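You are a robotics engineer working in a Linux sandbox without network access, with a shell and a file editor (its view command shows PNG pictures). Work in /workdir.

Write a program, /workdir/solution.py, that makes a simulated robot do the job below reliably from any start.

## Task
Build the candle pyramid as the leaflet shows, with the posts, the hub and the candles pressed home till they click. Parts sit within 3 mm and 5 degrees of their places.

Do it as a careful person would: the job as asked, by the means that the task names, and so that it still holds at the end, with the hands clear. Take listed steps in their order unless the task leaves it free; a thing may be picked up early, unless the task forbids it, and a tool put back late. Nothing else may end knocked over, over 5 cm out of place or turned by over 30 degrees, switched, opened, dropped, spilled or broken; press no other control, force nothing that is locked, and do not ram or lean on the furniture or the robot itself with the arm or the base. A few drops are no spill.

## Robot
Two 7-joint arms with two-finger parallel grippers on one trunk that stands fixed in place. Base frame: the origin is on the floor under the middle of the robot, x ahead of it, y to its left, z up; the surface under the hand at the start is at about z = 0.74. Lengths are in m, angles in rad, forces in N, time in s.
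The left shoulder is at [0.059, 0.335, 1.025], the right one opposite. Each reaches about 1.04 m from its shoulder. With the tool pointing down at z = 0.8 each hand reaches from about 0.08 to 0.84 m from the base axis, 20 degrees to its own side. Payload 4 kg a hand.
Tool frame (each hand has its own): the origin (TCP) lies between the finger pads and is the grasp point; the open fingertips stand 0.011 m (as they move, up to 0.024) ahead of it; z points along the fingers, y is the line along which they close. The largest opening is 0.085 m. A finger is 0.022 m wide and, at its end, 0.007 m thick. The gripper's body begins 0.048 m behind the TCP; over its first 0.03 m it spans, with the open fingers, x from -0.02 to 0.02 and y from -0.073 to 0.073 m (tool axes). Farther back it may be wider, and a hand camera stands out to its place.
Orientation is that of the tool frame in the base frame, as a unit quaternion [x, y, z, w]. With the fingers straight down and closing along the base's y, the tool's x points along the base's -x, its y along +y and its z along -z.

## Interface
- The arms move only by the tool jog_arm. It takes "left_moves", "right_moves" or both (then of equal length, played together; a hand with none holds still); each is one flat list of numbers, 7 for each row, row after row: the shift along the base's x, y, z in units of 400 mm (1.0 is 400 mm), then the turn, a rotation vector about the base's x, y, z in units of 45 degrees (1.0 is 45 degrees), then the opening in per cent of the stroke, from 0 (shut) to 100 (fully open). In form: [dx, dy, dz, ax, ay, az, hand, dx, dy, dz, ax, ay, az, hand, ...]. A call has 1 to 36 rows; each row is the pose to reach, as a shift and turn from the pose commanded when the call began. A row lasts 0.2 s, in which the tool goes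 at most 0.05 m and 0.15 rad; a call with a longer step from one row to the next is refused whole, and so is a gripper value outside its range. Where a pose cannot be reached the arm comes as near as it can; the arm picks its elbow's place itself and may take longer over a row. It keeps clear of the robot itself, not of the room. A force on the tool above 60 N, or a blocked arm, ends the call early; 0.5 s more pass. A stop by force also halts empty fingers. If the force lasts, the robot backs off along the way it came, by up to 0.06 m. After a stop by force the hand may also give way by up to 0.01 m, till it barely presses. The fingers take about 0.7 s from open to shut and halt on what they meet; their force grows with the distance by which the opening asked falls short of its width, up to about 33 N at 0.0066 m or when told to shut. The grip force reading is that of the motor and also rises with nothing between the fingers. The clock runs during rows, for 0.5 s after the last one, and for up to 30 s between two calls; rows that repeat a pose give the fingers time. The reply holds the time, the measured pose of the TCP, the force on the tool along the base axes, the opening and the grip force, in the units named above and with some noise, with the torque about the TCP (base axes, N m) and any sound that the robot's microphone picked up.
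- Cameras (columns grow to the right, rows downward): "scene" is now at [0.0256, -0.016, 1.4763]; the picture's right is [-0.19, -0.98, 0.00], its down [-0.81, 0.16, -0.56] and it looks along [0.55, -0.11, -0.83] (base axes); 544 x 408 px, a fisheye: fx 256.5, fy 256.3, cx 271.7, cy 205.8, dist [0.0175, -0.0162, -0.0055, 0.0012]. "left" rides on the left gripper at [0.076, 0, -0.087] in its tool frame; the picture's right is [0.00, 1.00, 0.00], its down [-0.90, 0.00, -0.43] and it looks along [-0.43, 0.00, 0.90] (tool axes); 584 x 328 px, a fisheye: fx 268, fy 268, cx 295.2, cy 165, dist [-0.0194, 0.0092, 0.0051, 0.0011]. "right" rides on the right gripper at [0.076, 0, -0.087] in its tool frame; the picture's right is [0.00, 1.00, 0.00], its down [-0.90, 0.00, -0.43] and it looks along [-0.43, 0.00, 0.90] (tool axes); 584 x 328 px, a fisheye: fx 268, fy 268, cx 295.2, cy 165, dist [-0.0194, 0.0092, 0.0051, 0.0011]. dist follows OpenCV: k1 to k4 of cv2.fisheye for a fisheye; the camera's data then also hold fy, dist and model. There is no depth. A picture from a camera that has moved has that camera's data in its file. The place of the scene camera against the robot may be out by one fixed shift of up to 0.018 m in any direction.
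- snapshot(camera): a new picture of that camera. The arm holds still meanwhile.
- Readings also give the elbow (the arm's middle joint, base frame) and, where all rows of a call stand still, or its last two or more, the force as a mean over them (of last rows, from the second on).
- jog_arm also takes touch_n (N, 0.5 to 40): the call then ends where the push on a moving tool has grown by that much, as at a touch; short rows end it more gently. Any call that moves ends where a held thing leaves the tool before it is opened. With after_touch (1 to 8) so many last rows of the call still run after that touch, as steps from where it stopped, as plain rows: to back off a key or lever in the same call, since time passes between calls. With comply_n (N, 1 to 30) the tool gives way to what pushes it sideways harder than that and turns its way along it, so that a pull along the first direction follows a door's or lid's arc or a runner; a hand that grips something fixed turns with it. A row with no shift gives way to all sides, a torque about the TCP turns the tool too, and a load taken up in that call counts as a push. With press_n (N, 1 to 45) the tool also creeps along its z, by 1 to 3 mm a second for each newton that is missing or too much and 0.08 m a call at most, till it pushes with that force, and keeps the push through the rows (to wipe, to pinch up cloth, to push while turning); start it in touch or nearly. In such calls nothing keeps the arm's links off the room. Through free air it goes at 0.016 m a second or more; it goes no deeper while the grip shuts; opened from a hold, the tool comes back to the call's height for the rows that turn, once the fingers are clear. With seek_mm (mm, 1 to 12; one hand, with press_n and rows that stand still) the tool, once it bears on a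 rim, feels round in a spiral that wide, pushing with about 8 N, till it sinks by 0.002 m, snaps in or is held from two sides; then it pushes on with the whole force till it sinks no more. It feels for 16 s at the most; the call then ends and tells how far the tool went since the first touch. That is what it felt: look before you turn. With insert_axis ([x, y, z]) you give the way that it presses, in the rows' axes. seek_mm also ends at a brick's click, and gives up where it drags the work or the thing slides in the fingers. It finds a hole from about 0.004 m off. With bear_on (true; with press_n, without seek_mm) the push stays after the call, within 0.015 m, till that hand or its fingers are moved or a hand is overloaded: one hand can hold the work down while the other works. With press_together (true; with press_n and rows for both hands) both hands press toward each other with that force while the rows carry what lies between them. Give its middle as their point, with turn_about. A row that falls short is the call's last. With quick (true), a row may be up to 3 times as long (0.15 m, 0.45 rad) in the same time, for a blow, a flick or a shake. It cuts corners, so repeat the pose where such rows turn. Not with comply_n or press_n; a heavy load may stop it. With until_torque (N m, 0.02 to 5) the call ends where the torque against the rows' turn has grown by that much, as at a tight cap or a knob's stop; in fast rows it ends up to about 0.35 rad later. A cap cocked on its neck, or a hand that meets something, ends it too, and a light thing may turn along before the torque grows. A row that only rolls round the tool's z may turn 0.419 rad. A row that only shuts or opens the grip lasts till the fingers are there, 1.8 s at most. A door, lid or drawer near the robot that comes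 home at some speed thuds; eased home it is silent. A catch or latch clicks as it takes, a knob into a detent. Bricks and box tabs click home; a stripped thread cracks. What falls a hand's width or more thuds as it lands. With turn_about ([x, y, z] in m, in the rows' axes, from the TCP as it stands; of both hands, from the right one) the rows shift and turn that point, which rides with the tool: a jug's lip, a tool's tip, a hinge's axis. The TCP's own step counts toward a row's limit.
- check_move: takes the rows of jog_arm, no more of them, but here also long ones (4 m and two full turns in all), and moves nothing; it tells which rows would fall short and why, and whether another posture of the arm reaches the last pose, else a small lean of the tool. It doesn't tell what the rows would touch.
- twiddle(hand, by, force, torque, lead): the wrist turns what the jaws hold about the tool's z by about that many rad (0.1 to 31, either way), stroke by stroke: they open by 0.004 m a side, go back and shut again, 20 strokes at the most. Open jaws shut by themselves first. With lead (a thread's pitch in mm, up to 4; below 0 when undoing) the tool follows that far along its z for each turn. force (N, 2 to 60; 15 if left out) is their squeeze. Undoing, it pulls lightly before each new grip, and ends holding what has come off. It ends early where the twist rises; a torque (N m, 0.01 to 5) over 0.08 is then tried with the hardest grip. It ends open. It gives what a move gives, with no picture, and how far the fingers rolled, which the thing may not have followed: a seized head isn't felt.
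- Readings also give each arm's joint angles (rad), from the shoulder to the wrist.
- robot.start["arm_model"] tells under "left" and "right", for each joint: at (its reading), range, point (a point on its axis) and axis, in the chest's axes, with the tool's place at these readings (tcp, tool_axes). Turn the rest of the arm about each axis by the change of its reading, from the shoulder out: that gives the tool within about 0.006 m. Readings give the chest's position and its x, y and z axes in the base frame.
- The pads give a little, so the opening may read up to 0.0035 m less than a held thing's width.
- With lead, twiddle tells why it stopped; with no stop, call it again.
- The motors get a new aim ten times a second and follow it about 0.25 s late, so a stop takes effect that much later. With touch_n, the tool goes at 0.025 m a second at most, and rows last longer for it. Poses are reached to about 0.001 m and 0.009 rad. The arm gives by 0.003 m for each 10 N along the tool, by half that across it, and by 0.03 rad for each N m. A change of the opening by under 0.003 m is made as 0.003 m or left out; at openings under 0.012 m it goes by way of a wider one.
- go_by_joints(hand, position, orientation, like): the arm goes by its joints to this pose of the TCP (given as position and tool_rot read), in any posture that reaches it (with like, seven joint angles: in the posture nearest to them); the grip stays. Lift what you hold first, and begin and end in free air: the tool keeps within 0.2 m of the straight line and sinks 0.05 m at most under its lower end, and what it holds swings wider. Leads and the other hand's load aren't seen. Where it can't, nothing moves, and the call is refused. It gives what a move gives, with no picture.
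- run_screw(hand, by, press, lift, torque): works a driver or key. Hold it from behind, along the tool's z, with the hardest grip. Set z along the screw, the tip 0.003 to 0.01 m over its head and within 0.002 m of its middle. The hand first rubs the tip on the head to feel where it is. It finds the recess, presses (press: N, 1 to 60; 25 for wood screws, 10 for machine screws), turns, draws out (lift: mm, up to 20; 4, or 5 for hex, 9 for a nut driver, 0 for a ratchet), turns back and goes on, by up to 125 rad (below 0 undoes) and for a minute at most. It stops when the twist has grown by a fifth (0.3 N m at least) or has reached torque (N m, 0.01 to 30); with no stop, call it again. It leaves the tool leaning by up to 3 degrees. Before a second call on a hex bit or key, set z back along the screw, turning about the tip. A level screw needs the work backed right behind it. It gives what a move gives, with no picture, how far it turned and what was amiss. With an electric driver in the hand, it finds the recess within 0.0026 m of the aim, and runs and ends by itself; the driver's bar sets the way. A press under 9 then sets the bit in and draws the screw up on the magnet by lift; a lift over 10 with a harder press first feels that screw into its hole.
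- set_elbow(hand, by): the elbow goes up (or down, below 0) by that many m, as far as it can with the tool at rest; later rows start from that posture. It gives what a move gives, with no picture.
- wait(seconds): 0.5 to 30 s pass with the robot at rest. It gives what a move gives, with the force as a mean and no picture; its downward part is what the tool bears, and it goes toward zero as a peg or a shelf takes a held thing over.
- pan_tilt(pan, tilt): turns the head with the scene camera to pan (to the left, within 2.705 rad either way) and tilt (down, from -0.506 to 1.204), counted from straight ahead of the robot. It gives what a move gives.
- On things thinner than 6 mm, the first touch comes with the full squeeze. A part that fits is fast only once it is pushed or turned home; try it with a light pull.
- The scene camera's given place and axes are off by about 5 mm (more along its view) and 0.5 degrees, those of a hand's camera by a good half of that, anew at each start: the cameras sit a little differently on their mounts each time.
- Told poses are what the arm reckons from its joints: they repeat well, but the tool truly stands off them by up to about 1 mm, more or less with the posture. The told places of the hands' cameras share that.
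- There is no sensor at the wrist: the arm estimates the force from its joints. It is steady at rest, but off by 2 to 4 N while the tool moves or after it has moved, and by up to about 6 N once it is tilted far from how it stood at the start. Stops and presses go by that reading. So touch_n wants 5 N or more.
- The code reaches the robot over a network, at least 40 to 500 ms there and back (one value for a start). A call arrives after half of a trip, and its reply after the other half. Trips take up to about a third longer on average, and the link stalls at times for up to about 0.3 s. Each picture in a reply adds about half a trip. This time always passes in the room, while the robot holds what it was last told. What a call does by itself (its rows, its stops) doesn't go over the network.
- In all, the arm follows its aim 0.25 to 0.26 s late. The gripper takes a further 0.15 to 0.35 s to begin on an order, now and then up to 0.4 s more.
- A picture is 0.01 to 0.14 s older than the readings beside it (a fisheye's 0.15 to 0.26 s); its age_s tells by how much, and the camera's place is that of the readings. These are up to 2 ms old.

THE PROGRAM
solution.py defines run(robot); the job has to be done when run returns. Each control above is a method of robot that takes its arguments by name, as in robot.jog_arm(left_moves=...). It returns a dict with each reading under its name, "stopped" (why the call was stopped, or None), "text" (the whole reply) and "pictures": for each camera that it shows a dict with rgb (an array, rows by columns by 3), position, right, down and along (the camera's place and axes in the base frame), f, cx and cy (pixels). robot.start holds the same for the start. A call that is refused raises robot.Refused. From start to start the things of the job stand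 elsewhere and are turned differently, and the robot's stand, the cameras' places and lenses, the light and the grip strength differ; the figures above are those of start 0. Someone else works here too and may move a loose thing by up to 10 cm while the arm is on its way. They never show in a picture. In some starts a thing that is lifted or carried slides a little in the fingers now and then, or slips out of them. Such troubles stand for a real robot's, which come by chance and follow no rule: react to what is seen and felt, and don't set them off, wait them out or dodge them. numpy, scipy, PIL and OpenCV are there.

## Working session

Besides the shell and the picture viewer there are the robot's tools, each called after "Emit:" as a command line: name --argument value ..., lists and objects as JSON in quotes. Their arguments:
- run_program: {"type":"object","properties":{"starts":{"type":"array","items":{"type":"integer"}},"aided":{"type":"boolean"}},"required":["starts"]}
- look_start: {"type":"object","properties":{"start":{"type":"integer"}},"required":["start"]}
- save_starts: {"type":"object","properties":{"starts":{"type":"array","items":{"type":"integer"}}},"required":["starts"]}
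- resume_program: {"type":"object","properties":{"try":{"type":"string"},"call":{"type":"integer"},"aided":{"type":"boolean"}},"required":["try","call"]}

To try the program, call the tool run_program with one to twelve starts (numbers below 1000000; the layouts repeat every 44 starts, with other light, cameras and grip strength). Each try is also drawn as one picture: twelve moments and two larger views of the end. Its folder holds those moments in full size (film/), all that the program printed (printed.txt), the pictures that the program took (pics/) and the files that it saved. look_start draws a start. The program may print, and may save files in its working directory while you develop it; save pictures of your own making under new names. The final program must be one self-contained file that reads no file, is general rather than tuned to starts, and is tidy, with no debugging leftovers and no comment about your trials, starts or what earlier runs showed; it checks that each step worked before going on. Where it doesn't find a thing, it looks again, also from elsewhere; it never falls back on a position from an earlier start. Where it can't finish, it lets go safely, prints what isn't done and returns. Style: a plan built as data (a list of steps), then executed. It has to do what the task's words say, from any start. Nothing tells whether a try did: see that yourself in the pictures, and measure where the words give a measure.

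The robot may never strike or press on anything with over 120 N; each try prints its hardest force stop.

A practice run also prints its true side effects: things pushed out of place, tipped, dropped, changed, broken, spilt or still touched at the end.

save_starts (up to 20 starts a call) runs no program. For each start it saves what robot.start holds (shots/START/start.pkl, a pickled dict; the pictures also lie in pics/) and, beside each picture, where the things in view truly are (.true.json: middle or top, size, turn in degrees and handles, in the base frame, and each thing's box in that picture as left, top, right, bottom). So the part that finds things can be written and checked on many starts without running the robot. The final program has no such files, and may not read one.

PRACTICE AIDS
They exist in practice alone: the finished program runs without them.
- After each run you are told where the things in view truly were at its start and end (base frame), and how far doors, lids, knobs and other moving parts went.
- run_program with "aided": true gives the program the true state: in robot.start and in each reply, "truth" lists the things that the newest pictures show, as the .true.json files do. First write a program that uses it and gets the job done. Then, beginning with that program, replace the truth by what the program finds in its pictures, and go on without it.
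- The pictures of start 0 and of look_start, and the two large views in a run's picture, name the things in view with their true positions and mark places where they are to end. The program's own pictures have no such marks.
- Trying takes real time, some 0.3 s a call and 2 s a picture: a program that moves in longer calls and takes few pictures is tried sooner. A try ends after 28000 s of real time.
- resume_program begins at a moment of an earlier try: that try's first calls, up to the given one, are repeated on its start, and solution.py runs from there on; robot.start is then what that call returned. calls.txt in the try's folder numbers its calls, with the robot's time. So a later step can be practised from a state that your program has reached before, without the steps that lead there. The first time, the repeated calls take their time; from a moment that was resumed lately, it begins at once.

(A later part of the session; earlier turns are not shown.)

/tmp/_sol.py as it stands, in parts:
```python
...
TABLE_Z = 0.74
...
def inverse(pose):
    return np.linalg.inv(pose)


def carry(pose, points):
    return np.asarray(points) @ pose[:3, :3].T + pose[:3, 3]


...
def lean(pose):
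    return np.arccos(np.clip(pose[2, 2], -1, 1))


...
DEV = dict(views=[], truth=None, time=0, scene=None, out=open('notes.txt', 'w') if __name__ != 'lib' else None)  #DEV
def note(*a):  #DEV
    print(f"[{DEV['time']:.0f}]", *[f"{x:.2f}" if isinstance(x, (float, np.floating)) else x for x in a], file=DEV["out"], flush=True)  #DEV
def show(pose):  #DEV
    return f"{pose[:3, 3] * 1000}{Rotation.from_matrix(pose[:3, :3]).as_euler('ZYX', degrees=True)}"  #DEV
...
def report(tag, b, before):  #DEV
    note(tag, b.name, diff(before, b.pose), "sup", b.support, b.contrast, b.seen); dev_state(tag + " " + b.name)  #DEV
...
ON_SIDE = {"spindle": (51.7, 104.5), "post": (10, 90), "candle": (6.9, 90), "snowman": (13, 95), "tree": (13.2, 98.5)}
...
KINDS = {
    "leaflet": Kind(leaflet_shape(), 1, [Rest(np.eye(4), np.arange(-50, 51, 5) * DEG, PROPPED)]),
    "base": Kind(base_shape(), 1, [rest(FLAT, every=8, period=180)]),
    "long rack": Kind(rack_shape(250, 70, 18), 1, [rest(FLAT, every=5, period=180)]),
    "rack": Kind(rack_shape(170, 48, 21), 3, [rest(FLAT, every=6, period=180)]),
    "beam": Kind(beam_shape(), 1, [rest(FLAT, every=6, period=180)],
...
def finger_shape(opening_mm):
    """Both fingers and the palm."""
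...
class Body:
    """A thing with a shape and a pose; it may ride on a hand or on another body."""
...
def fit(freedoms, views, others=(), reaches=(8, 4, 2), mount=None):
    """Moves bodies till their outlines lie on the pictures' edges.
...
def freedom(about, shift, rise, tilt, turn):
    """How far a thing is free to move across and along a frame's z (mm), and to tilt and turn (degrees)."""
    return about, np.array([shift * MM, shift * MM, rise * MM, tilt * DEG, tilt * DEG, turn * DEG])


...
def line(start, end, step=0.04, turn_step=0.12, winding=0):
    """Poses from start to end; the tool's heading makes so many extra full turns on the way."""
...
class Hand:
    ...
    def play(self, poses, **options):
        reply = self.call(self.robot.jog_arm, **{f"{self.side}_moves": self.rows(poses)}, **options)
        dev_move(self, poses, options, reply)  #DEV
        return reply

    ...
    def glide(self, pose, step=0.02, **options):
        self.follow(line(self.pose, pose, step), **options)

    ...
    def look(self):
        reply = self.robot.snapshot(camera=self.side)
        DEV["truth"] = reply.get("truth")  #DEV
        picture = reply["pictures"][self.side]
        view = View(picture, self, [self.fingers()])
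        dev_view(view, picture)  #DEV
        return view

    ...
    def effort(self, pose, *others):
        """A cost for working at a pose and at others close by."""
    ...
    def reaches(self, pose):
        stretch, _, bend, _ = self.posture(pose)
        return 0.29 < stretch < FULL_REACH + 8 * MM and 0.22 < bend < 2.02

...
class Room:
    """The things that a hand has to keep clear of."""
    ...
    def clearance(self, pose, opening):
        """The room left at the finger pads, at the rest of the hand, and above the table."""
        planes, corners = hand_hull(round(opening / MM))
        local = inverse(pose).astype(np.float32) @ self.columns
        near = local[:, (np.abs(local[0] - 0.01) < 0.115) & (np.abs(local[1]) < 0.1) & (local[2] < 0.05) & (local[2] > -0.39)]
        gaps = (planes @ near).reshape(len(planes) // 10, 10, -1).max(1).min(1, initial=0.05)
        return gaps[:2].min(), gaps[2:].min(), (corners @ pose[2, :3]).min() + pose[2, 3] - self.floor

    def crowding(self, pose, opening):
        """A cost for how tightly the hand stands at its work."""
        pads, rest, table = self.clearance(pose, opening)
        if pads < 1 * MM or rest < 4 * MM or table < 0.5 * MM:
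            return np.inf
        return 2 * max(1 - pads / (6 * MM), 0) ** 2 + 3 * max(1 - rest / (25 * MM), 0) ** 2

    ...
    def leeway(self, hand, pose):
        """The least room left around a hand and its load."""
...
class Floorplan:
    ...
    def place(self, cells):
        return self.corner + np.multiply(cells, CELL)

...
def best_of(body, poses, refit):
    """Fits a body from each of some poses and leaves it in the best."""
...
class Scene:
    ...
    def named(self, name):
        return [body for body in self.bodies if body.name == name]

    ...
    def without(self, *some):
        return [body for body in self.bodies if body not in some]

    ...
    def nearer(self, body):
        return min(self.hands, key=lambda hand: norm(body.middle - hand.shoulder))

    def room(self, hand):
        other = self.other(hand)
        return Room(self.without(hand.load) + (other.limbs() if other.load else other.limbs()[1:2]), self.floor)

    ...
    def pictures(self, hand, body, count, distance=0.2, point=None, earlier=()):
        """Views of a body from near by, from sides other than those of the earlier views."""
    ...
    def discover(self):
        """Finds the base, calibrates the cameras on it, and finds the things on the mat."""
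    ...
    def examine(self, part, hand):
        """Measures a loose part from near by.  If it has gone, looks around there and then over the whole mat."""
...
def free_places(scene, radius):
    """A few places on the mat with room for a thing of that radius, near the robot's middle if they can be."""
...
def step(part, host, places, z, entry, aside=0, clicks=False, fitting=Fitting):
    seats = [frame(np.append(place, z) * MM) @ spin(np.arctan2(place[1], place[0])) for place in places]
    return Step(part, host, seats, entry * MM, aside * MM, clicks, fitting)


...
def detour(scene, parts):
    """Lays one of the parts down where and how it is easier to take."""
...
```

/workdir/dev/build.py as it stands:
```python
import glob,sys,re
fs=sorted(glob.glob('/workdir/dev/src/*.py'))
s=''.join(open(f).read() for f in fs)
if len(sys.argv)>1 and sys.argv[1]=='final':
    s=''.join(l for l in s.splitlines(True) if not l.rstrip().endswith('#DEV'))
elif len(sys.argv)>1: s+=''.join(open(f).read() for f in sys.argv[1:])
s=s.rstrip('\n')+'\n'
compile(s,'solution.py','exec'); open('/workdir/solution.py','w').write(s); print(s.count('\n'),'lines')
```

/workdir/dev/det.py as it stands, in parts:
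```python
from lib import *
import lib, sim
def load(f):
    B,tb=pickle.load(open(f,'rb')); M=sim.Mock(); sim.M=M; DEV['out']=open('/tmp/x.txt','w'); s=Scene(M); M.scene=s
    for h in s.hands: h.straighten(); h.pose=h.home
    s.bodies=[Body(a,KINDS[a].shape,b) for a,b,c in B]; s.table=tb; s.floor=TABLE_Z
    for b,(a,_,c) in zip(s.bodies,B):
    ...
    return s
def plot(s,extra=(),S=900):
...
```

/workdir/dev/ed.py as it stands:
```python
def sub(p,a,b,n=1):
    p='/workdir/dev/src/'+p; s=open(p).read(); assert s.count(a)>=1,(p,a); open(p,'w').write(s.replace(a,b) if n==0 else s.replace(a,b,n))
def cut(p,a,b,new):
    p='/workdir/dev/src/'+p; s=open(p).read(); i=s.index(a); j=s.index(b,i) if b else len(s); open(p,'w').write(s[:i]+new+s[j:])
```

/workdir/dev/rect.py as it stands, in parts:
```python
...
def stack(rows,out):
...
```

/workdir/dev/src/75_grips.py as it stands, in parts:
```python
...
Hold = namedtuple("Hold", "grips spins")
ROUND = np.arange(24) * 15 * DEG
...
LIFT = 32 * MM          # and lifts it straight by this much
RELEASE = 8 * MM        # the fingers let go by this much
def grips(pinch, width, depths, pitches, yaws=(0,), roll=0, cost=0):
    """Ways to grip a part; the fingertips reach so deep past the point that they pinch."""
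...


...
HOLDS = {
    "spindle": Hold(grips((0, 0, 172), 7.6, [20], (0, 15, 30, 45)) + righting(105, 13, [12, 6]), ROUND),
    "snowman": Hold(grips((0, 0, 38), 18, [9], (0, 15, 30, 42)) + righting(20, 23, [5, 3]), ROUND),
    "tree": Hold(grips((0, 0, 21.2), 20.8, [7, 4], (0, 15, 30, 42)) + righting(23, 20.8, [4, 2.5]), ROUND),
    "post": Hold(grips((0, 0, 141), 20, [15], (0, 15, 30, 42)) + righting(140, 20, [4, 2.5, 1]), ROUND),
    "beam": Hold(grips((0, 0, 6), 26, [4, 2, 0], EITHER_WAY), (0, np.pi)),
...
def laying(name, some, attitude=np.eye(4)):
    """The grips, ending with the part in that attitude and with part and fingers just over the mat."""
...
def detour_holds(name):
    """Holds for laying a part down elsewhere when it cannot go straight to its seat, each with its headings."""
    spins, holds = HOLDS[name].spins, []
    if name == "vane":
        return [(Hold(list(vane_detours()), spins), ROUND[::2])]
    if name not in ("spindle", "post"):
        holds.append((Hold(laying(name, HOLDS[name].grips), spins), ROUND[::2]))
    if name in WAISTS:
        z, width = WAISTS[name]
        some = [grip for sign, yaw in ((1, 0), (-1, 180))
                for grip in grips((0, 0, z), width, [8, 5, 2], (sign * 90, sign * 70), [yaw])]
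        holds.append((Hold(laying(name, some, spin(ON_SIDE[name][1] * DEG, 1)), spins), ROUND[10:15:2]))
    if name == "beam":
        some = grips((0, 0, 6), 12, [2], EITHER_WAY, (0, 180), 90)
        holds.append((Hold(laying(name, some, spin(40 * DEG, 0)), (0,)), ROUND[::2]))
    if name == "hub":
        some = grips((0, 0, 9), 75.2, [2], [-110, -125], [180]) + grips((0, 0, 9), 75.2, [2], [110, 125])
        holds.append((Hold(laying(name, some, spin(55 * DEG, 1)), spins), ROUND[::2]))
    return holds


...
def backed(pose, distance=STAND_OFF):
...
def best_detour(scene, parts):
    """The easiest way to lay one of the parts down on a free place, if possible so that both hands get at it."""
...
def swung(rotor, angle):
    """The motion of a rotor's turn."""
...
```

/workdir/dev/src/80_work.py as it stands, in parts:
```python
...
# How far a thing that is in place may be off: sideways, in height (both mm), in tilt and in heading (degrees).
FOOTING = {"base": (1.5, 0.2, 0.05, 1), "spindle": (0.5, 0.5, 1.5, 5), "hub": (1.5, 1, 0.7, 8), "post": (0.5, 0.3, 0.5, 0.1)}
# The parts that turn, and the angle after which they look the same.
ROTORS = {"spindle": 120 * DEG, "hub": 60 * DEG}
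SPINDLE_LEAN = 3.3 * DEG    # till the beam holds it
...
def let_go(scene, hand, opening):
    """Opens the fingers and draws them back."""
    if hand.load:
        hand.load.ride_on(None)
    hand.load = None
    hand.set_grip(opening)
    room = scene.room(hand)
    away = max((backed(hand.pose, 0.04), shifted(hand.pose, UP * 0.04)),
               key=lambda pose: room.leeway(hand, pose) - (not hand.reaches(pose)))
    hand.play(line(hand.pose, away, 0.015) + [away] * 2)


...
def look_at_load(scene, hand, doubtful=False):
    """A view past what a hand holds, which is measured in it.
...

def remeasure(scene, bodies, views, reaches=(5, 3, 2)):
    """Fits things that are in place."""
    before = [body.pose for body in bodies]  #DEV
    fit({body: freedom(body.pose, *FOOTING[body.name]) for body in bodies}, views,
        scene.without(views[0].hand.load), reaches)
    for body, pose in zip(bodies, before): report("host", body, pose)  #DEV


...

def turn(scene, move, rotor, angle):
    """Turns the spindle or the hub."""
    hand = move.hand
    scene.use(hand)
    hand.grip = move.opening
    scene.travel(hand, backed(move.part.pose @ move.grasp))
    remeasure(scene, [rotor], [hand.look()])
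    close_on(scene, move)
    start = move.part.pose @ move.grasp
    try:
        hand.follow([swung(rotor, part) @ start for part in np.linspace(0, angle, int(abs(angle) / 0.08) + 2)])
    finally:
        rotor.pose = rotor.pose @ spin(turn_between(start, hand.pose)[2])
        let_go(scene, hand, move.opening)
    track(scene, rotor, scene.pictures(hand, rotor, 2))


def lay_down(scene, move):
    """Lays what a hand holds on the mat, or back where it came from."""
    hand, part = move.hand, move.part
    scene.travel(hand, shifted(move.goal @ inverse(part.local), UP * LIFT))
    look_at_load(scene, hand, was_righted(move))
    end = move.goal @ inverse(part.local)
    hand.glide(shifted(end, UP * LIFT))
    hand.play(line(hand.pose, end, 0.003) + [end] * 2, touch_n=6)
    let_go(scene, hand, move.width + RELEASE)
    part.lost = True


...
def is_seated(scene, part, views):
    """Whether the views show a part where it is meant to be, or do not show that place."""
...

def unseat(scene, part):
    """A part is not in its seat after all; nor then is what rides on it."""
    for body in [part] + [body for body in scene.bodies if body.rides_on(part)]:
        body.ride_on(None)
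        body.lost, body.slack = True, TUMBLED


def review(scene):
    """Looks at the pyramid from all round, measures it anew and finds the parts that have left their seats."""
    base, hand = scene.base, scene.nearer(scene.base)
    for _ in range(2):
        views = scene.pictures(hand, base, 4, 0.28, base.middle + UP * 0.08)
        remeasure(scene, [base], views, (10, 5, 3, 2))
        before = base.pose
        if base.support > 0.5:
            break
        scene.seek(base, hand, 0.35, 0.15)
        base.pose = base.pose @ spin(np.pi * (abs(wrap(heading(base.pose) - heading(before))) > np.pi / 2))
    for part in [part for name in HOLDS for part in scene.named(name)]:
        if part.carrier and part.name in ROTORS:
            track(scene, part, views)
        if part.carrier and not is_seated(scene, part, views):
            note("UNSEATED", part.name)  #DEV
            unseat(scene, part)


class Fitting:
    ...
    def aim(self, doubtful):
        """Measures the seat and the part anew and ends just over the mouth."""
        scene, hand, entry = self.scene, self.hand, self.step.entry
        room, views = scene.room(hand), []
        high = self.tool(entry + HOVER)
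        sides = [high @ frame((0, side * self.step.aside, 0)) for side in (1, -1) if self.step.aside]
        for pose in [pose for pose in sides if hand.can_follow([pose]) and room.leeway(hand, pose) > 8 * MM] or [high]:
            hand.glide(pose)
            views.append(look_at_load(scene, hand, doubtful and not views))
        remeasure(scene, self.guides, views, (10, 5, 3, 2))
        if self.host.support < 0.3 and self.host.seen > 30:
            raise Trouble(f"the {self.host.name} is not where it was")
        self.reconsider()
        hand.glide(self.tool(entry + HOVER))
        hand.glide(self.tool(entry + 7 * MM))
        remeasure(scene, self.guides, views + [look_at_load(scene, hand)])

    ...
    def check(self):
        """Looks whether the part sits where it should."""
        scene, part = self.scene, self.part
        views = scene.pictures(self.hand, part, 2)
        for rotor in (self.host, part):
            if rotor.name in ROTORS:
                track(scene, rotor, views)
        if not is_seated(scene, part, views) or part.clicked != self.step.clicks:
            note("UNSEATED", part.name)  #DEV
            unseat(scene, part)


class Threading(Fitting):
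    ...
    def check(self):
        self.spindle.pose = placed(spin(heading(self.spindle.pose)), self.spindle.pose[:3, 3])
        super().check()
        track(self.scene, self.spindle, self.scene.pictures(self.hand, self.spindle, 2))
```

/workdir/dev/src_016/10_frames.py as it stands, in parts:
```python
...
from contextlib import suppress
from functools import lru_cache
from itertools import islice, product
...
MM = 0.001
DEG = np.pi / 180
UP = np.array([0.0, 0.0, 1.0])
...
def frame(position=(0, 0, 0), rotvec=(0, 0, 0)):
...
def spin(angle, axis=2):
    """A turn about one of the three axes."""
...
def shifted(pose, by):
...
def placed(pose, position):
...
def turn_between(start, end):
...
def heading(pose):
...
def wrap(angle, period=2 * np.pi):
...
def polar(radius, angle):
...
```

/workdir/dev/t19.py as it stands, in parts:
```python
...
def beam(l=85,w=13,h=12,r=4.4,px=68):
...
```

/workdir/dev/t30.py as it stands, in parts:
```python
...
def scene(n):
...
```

```bash
cd /workdir/dev && python3 - <<'E'
from ed import *
cut('80_work.py','def remeasure(','def turn(scene','''def is_loose(scene, body):
    """Whether this is the spindle while no beam holds it."""
    return body.name == "spindle" and not any(beam.carrier for beam in scene.named("beam"))


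def remeasure(scene, bodies, views, reaches=(10, 5, 3, 2)):
    """Fits things that are in place."""
    before = [body.pose for body in bodies]  #DEV
    freedoms = {body: freedom(body.pose, *(ROCKING if is_loose(scene, body) else FOOTING[body.name])) for body in bodies}
    fit(freedoms, views, scene.without(views[0].hand.load), reaches)
    if "track" not in [f.function for f in __import__("inspect").stack(0)]: [report("host", body, pose) for body, pose in zip(bodies, before)]  #DEV


def riders_turn(scene, rotor, riders, views):
    """How far a rotor has turned, going by the parts on it."""
    found = []
    for angle in sorted(wrap(ROUND), key=abs):
        ghosts = [Body(rider.name, rider.shape, swung(rotor, angle) @ rider.pose) for rider in riders]
        fit({ghost: freedom(rotor.pose, 1, 1, 0.5, 5) for ghost in ghosts}, views, scene.without(*riders), (10, 5, 3, 2))
        turns = [wrap(turn_between(rider.pose, ghost.pose)[2] - angle) for rider, ghost in zip(riders, ghosts)
                 if ghost.seen > 30 and ghost.merit > 0.85]
        found.append((len(turns), angle + np.median(turns or [0])))
        if turns and len(turns) == sum(ghost.seen > 30 for ghost in ghosts):
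            break
    if len(found) > 1: note("RIDERS", rotor.name, len(riders), [(n, round(a / DEG)) for n, a in found if n])  #DEV
    return max(found, key=lambda option: option[0])[1]


def track(scene, rotor, views):
    """Measures a rotor, which may have turned, or rocked to another side."""
    before, period = rotor.pose, ROTORS[rotor.name]
    riders = [body for body in scene.bodies if body.carrier is rotor and body.name not in ROTORS]
    refit = partial(remeasure, scene, [rotor], views)
    if is_loose(scene, rotor):
        upright = placed(spin(heading(before)), before[:3, 3])
        best_of(rotor, [before] + [upright @ frame(rotvec=(*polar(SPINDLE_LEAN, way), 0)) for way in ROUND[::3]], refit)
    angles = [riders_turn(scene, rotor, riders, views)] if riders else np.arange(-period / 2, period / 2, 10 * DEG)
    best_of(rotor, [rotor.pose @ spin(angle) for angle in angles], refit)
    report("track", rotor, before)  #DEV


''')
sub('10_frames.py','import lru_cache','import lru_cache, partial')
sub('80_work.py','''FOOTING = {"base": (1.5, 0.2, 0.05, 1), "spindle": (0.5, 0.5, 1.5, 5), "hub": (1.5, 1, 0.7, 8), "post": (0.5, 0.3, 0.5, 0.1)}
''','''FOOTING = {"base": (1.5, 0.2, 0.05, 1), "spindle": (0.5, 0.5, 0.15, 5), "hub": (1.5, 1, 0.7, 8),
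           "post": (0.5, 0.3, 0.5, 0.1)}
ROCKING = (0.5, 0.5, 1.5, 5)
''')
sub('80_work.py','''    remeasure(scene, [rotor], [hand.look()])
''','''    remeasure(scene, [rotor], [hand.look()], (5, 3, 2))
''')
sub('80_work.py','''        rotor.pose = rotor.pose @ spin(turn_between(start, hand.pose)[2])
''','''        turned = spin(turn_between(start, hand.pose)[2])
        for body, pose in [(body, body.pose @ turned) for name in ROTORS for body in scene.named(name) if body.carrier]:
            body.pose = pose
''')
sub('80_work.py','''remeasure(scene, [base], views, (10, 5, 3, 2))''','''remeasure(scene, [base], views)''')
sub('80_work.py','''remeasure(scene, self.guides, views, (10, 5, 3, 2))''','''remeasure(scene, self.guides, views)''')
sub('80_work.py','''views + [look_at_load(scene, hand)])''','''views + [look_at_load(scene, hand)], (5, 3, 2))''')
sub('80_work.py','''def unseat(scene''','''def looks_seated(scene, hand, part):
    """Looks from near by whether a part sits where it should."""
    views = scene.pictures(hand, part, 2)
    for rotor in (part.carrier, part):
        if rotor.name in ROTORS:
            track(scene, rotor, views)
    return is_seated(scene, part, views)


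def unseat(scene''')
sub('80_work.py','''        if part.carrier and not is_seated(scene, part, views):
''','''        if part.carrier and not (is_seated(scene, part, views) or any(looks_seated(scene, h, part) for h in scene.hands)):
''')
cut('80_work.py','''        """Looks whether the part sits where it should."""
        scene, part''','''            note("UNSEATED"''','''        scene, part = self.scene, self.part
        if not any(looks_seated(scene, self.hand, part) for _ in range(2)) or part.clicked != self.step.clicks:
''')
sub('80_work.py','''        super().check()
        track(self.scene, self.spindle, self.scene.pictures(self.hand, self.spindle, 2))
''','''        super().check()
''')
cut('80_work.py','''    room = scene.room(hand)
    away = max(''','''    hand.play(line(hand.pose, away''','''    room = scene.room(hand)
    ways = [backed(hand.pose, 0.04), backed(hand.pose, 0.025), shifted(hand.pose, UP * 0.04)]
    away = max(ways, key=lambda pose: min(room.leeway(hand, pose), 3 * MM) - (not hand.reaches(pose)))
''')
E
grep -n "is_loose\|ROCKING" src/*.py | head -3; sed -n '/^def laying/,/^@lru_cache/p' src/75_grips.py
```

```text
src/80_work.py:7:ROCKING = (0.5, 0.5, 1.5, 5)
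src/80_work.py:94:def is_loose(scene, body):
src/80_work.py:102:    freedoms = {body: freedom(body.pose, *(ROCKING if is_loose(scene, body) else FOOTING[body.name])) for body in bodies}
def laying(name, some, attitude=np.eye(4)):
    """The grips, ending with the part in that attitude and with part and fingers just over the mat."""
    shape, laid = KINDS[name].shape, []
    for grip in some:
        fingers = carry(attitude @ grip.pose, finger_shape(round((grip.width + RELEASE) / MM)).corners)
        lowest = min(carry(attitude, shape.skin)[:, 2].min() - 0.5 * MM, fingers[:, 2].min() - 2 * MM)
        end = shifted(attitude @ grip.pose, -np.append(carry(attitude, shape.middle)[:2], lowest))
        laid.append(grip._replace(end=end))
    return laid


def vane_detours():
    """Grips which roll a vane toward lying flat as far as the hand can lean."""
    # Each row: where along the vane, width, the vane's roll when the tool stands upright and when it is laid, cost.
    faces = [(12, 11.8, 0, -20, 0), (-1, 11.8, 0, -20, 1), (16.5, 11.8, -90, -32, 2), (16.5, 11.8, 90, 32, 4),
             (12, 11.8, -180, -118, 5)]
    edges = [(12, 16.7, -45, -20, 4), (-1, 16.7, -45, -20, 5), (16.5, 16.7, 45, -10, 4), (16.5, 16.7, -135, -77, 6)]
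    blade = [(x, 2, roll, laid, 7) for x in (45, 70) for roll, laid in ((-120, -77), (60, 0))]
    for rows, depths in ((faces, [4, 2, 0, -2]), (edges, [4, 2]), (blade, [0, -4, -8])):
        for x, width, roll, laid, cost in rows:
            some = grips((x, 0, 5.9), width, depths, (0, 15, -15, 30, -30, 45, -45), (0, 180), roll, cost)
            yield from laying("vane", some, spin(3 * DEG, 1) @ spin(laid * DEG, 0))


@lru_cache(maxsize=None)
```

```bash
cd /workdir/dev && cat > t40.py <<'E'
from lib import *
sh=KINDS['vane'].shape; C=sh.corners
for com in ([33,0,5.1],):
    com=np.array(com)*MM; out=[]
    for r in list(range(-270,-60,6)):
        best=min((( (T:=spin(p*DEG,1)@spin(r*DEG,0))[2,:3]@com-(C@T[2,:3]).min())*1000,p) for p in np.arange(-15,20,.25))
        out.append(f"{r}:{best[0]:.2f}/{best[1]:.0f}")
    print(' '.join(out))
E
python3 t40.py; awk '/^\[1353\] DETOUR/,/^\[1450\] closed/' ../runs/015_start0/notes.txt | grep -v " mv " | cut -c1-200
```

```text
-270:11.29/-8 -264:11.25/-7 -258:11.05/-6 -252:10.76/-4 -246:10.30/-3 -240:9.81/-2 -234:9.14/-0 -228:8.76/1 -222:8.61/4 -216:8.39/6 -210:8.13/6 -204:8.08/5 -198:7.99/2 -192:7.95/-0 -186:8.56/-2 -180:9.06/-4 -174:10.14/-4 -168:11.13/-5 -162:11.92/-6 -156:12.69/-6 -150:13.25/-7 -144:13.69/-7 -138:13.91/-8 -132:14.03/-8 -126:14.03/-8 -120:13.92/-8 -114:13.61/-8 -108:13.30/-8 -102:12.77/-8 -96:12.07/-8 -90:11.29/-8 -84:11.08/-7 -78:10.76/-6 -72:10.94/-4 -66:11.05/-2
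[1353] DETOUR 11.66 left [ 446.7 -298.8  751.7][ 97.7  -0.  167.2] [421.9 -34.9 768.3][ 120.    3. -122.]
[1373] pre vane [1.  0.3 0. ][ 0.3 -1.3  0.3] sup 0.87 0.56 211
[1373] TRUTH vane [-0.3 -0.5  0.9] yaw 98.00 98 tilt 167 165.85
[1378] closed vane 12.00 of 11.80
[1387] held vane [-0.1  0.6  0.5][ 0.  -0.   0.3] sup 0.83 0.36 87
[1387] TRUTH vane [ 0.2  0.1 -0.2] yaw 121.00 121 tilt 122 122.09
[1395] elbow 0.09 0.01
[1425] examine vane ('[-16.9  -9.9 -27.6][-56.1  93.3   1. ]', np.float64(0.82), np.float64(0.66))
[1425] PLAN vane 8.41 right [389.7 -35.9 769.5][122.1  11.4 166.5] [ 629.1 -139.3  985.7][ -39.5   10.5 -179.9] 19.80
[1425] TURN 1.06 vane -30.00
[1444] host hub [0.6 0.  0.5][-0.3 -0.2  0.8] sup 0.72 0.30 129
[1450] closed vane 12.00 of 11.80
```

```bash
cd /workdir/dev && python3 - <<'E'
from ed import *
cut('75_grips.py','def laying(','@lru_cache(maxsize=None)\ndef detour_holds','''def laying(name, some, pitch=0, roll=0):
    """The grips, ending with the part in that attitude on the mat, or as near to it as the fingers allow."""
    shape, attitude, laid = KINDS[name].shape, spin(pitch * DEG, 1) @ spin(roll * DEG, 0), []
    lowest = carry(attitude, shape.skin)[:, 2].min()
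    for grip in some:
        fingers = carry(attitude @ grip.pose, finger_shape(round((grip.width + RELEASE) / MM)).corners)
        drop = max(lowest - fingers[:, 2].min() + 0.7 * MM, 0)
        end = shifted(attitude @ grip.pose, -np.append(carry(attitude, shape.middle)[:2], lowest - drop))
        laid.append(grip._replace(cost=grip.cost + 0.6 * drop / MM, end=end))
    return laid


def vane_detours():
    """Grips which bring a vane from its back onto its side, from its side onto its blade, or just elsewhere."""
    flat, nearly_flat, on_side, on_back = (11, -29.5), (9.5, -34), (-5.6, -77), (0, 167)
    # Each row: where along the vane, width, depths, the vane's roll with the tool upright, how it is laid, cost.
    rows = [(12, 11.8, [4, 2, 0, -2], 0, flat, 0), (-1, 11.8, [4, 2, 0, -2], 0, flat, 1),
            (12, 16.7, [4, 2], -45, flat, 4), (-1, 16.7, [4, 2], -45, flat, 5),
            (16.5, 11.8, [2, 0], -90, nearly_flat, 2), (16.5, 11.8, [2, 0], 90, on_back, 8),
            (12, 11.8, [4, 2, 0], 180, on_back, 12), (45, 2, [0, -4], -120, on_side, 7),
            (70, 2, [0, -4, -8], -120, on_side, 7)]
    for x, width, depths, roll, attitude, cost in rows:
        some = grips((x, 0, 5.9), width, depths, (0, 8, -8, 16, -16, 30, -30, 45, -45), (0, 180), roll, cost)
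        yield from laying("vane", some, *attitude)
    yield from laying("vane", grips((0, 0, -10), 6.8, [3], (37, -37, 25, -25), (90, -90), 180), -7, -86)


''')
sub('75_grips.py','laying(name, some, spin(ON_SIDE[name][1] * DEG, 1))','laying(name, some, ON_SIDE[name][1])')
sub('75_grips.py','laying(name, some, spin(40 * DEG, 0))','laying(name, some, roll=40)')
sub('75_grips.py','laying(name, some, spin(55 * DEG, 1))','laying(name, some, 55)')
sub('80_work.py','''    end = move.goal @ inverse(part.local)
    hand.glide(shifted(end, UP * LIFT))
    hand.play(line(hand.pose, end, 0.003) + [end] * 2, touch_n=6)
''','''    end = shifted(move.goal @ inverse(part.local), -UP * MM)
    hand.glide(shifted(end, UP * 8 * MM), 0.01)
    hand.play(line(hand.pose, end, 0.002) + [end] * 2, touch_n=6)
''')
E
cat > x_vane.py <<'E'


def build(scene):
    scene.discover()
    all_grips = list(vane_detours()); real = detour_holds
    roll_of = lambda b: np.degrees(np.arctan2(b.pose[2, 1], b.pose[2, 2]))
    P = (0, 8, -8, 16, -16, 30, -30)
    sets = dict(auto=all_grips, corner=[g for g in all_grips if g.width > 0.016], plain=[g for g in all_grips if 0.01 < g.width < 0.012 and g.cost < 2],
                toside=laying("vane", grips((12, 0, 5.9), 16.7, [3], P, (0, 180), -45), -5.6, -77),
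                toback=laying("vane", grips((16.5, 0, 5.9), 11.8, [2], P, (0, 180), -90), -7, -146))
    vane = max(scene.named("vane"), key=lambda v: abs(roll_of(v)))
    flats, sides = iter(["corner", "toside", "corner", "plain", "toside", "corner", "toside", "toside"] * 3), iter(["auto", "toback", "auto", "auto", "toback", "auto", "auto"] * 3)
    for i in range(17):
        try:
            if vane.lost or not vane.witnesses: scene.examine(vane, scene.nearer(vane))
            r = roll_of(vane); which = next(flats) if abs(r + 30) < 15 else next(sides) if abs(r + 77) < 20 else "auto"
            globals()["detour_holds"] = lambda name: [(Hold(sets[which], (0,)), ROUND[::2])]
            for _ in range(2):
                if not vane.lost: detour(scene, [vane])
            scene.examine(vane, scene.nearer(vane))
            print(i, which, round(r), "->", round(roll_of(vane)))
        except Trouble as t:
            print(i, t); note("TROUBLE", t)
E
python3 build.py x_vane.py && cat > t41.py <<'E'
import det,sim
from lib import *
import lib
s=det.load('/tmp/det11_0.pkl'); v=max(s.named('vane'),key=lambda v:lean(v.pose)); t=time.time()
for i in range(3):
    m=best_detour(s,[v]); print(m.cost,m.width,show(m.goal),show(m.origin@m.grasp),show(m.goal@m.grasp),time.time()-t)
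    v.pose=m.goal
    if i==0: v.pose=frame((*v.pose[:2,3],TABLE_Z))@spin(heading(v.pose))@KINDS['vane'].rests[1].pose
    if i==1: v.pose=frame((*v.pose[:2,3],TABLE_Z))@spin(heading(v.pose))@KINDS['vane'].rests[0].pose
E
OMP_NUM_THREADS=1 python3 t41.py
```

```text
2193 lines
19.2531716669034 0.011800000000000001 [ 658.7  -299.6   752.82][  0.   0. 167.] [ 644.61 -112.76  770.4 ][-48.43  -7.91 165.9 ] [ 667.36 -295.58  770.23][  1.81  -7.79 166.88] 0.3053398132324219
6.120535264751022 0.011800000000000001 [ 634.02 -201.    754.01][ -0.    9.5 -34. ] [ 669.41 -299.19  771.95][  -1.84  -13.39 -166.7 ] [ 650.   -217.4   769.77][  -6.65    4.97 -124.84] 0.4741675853729248
2.052748764559283 0.011800000000000001 [ 659.16 -325.88  753.04][  0.   11.  -29.5] [ 644.54 -188.44  773.12][  7.93  -2.92 150.56] [ 669.7  -313.51  773.27][  7.81  -2.99 151.05] 0.6396780014038086
```

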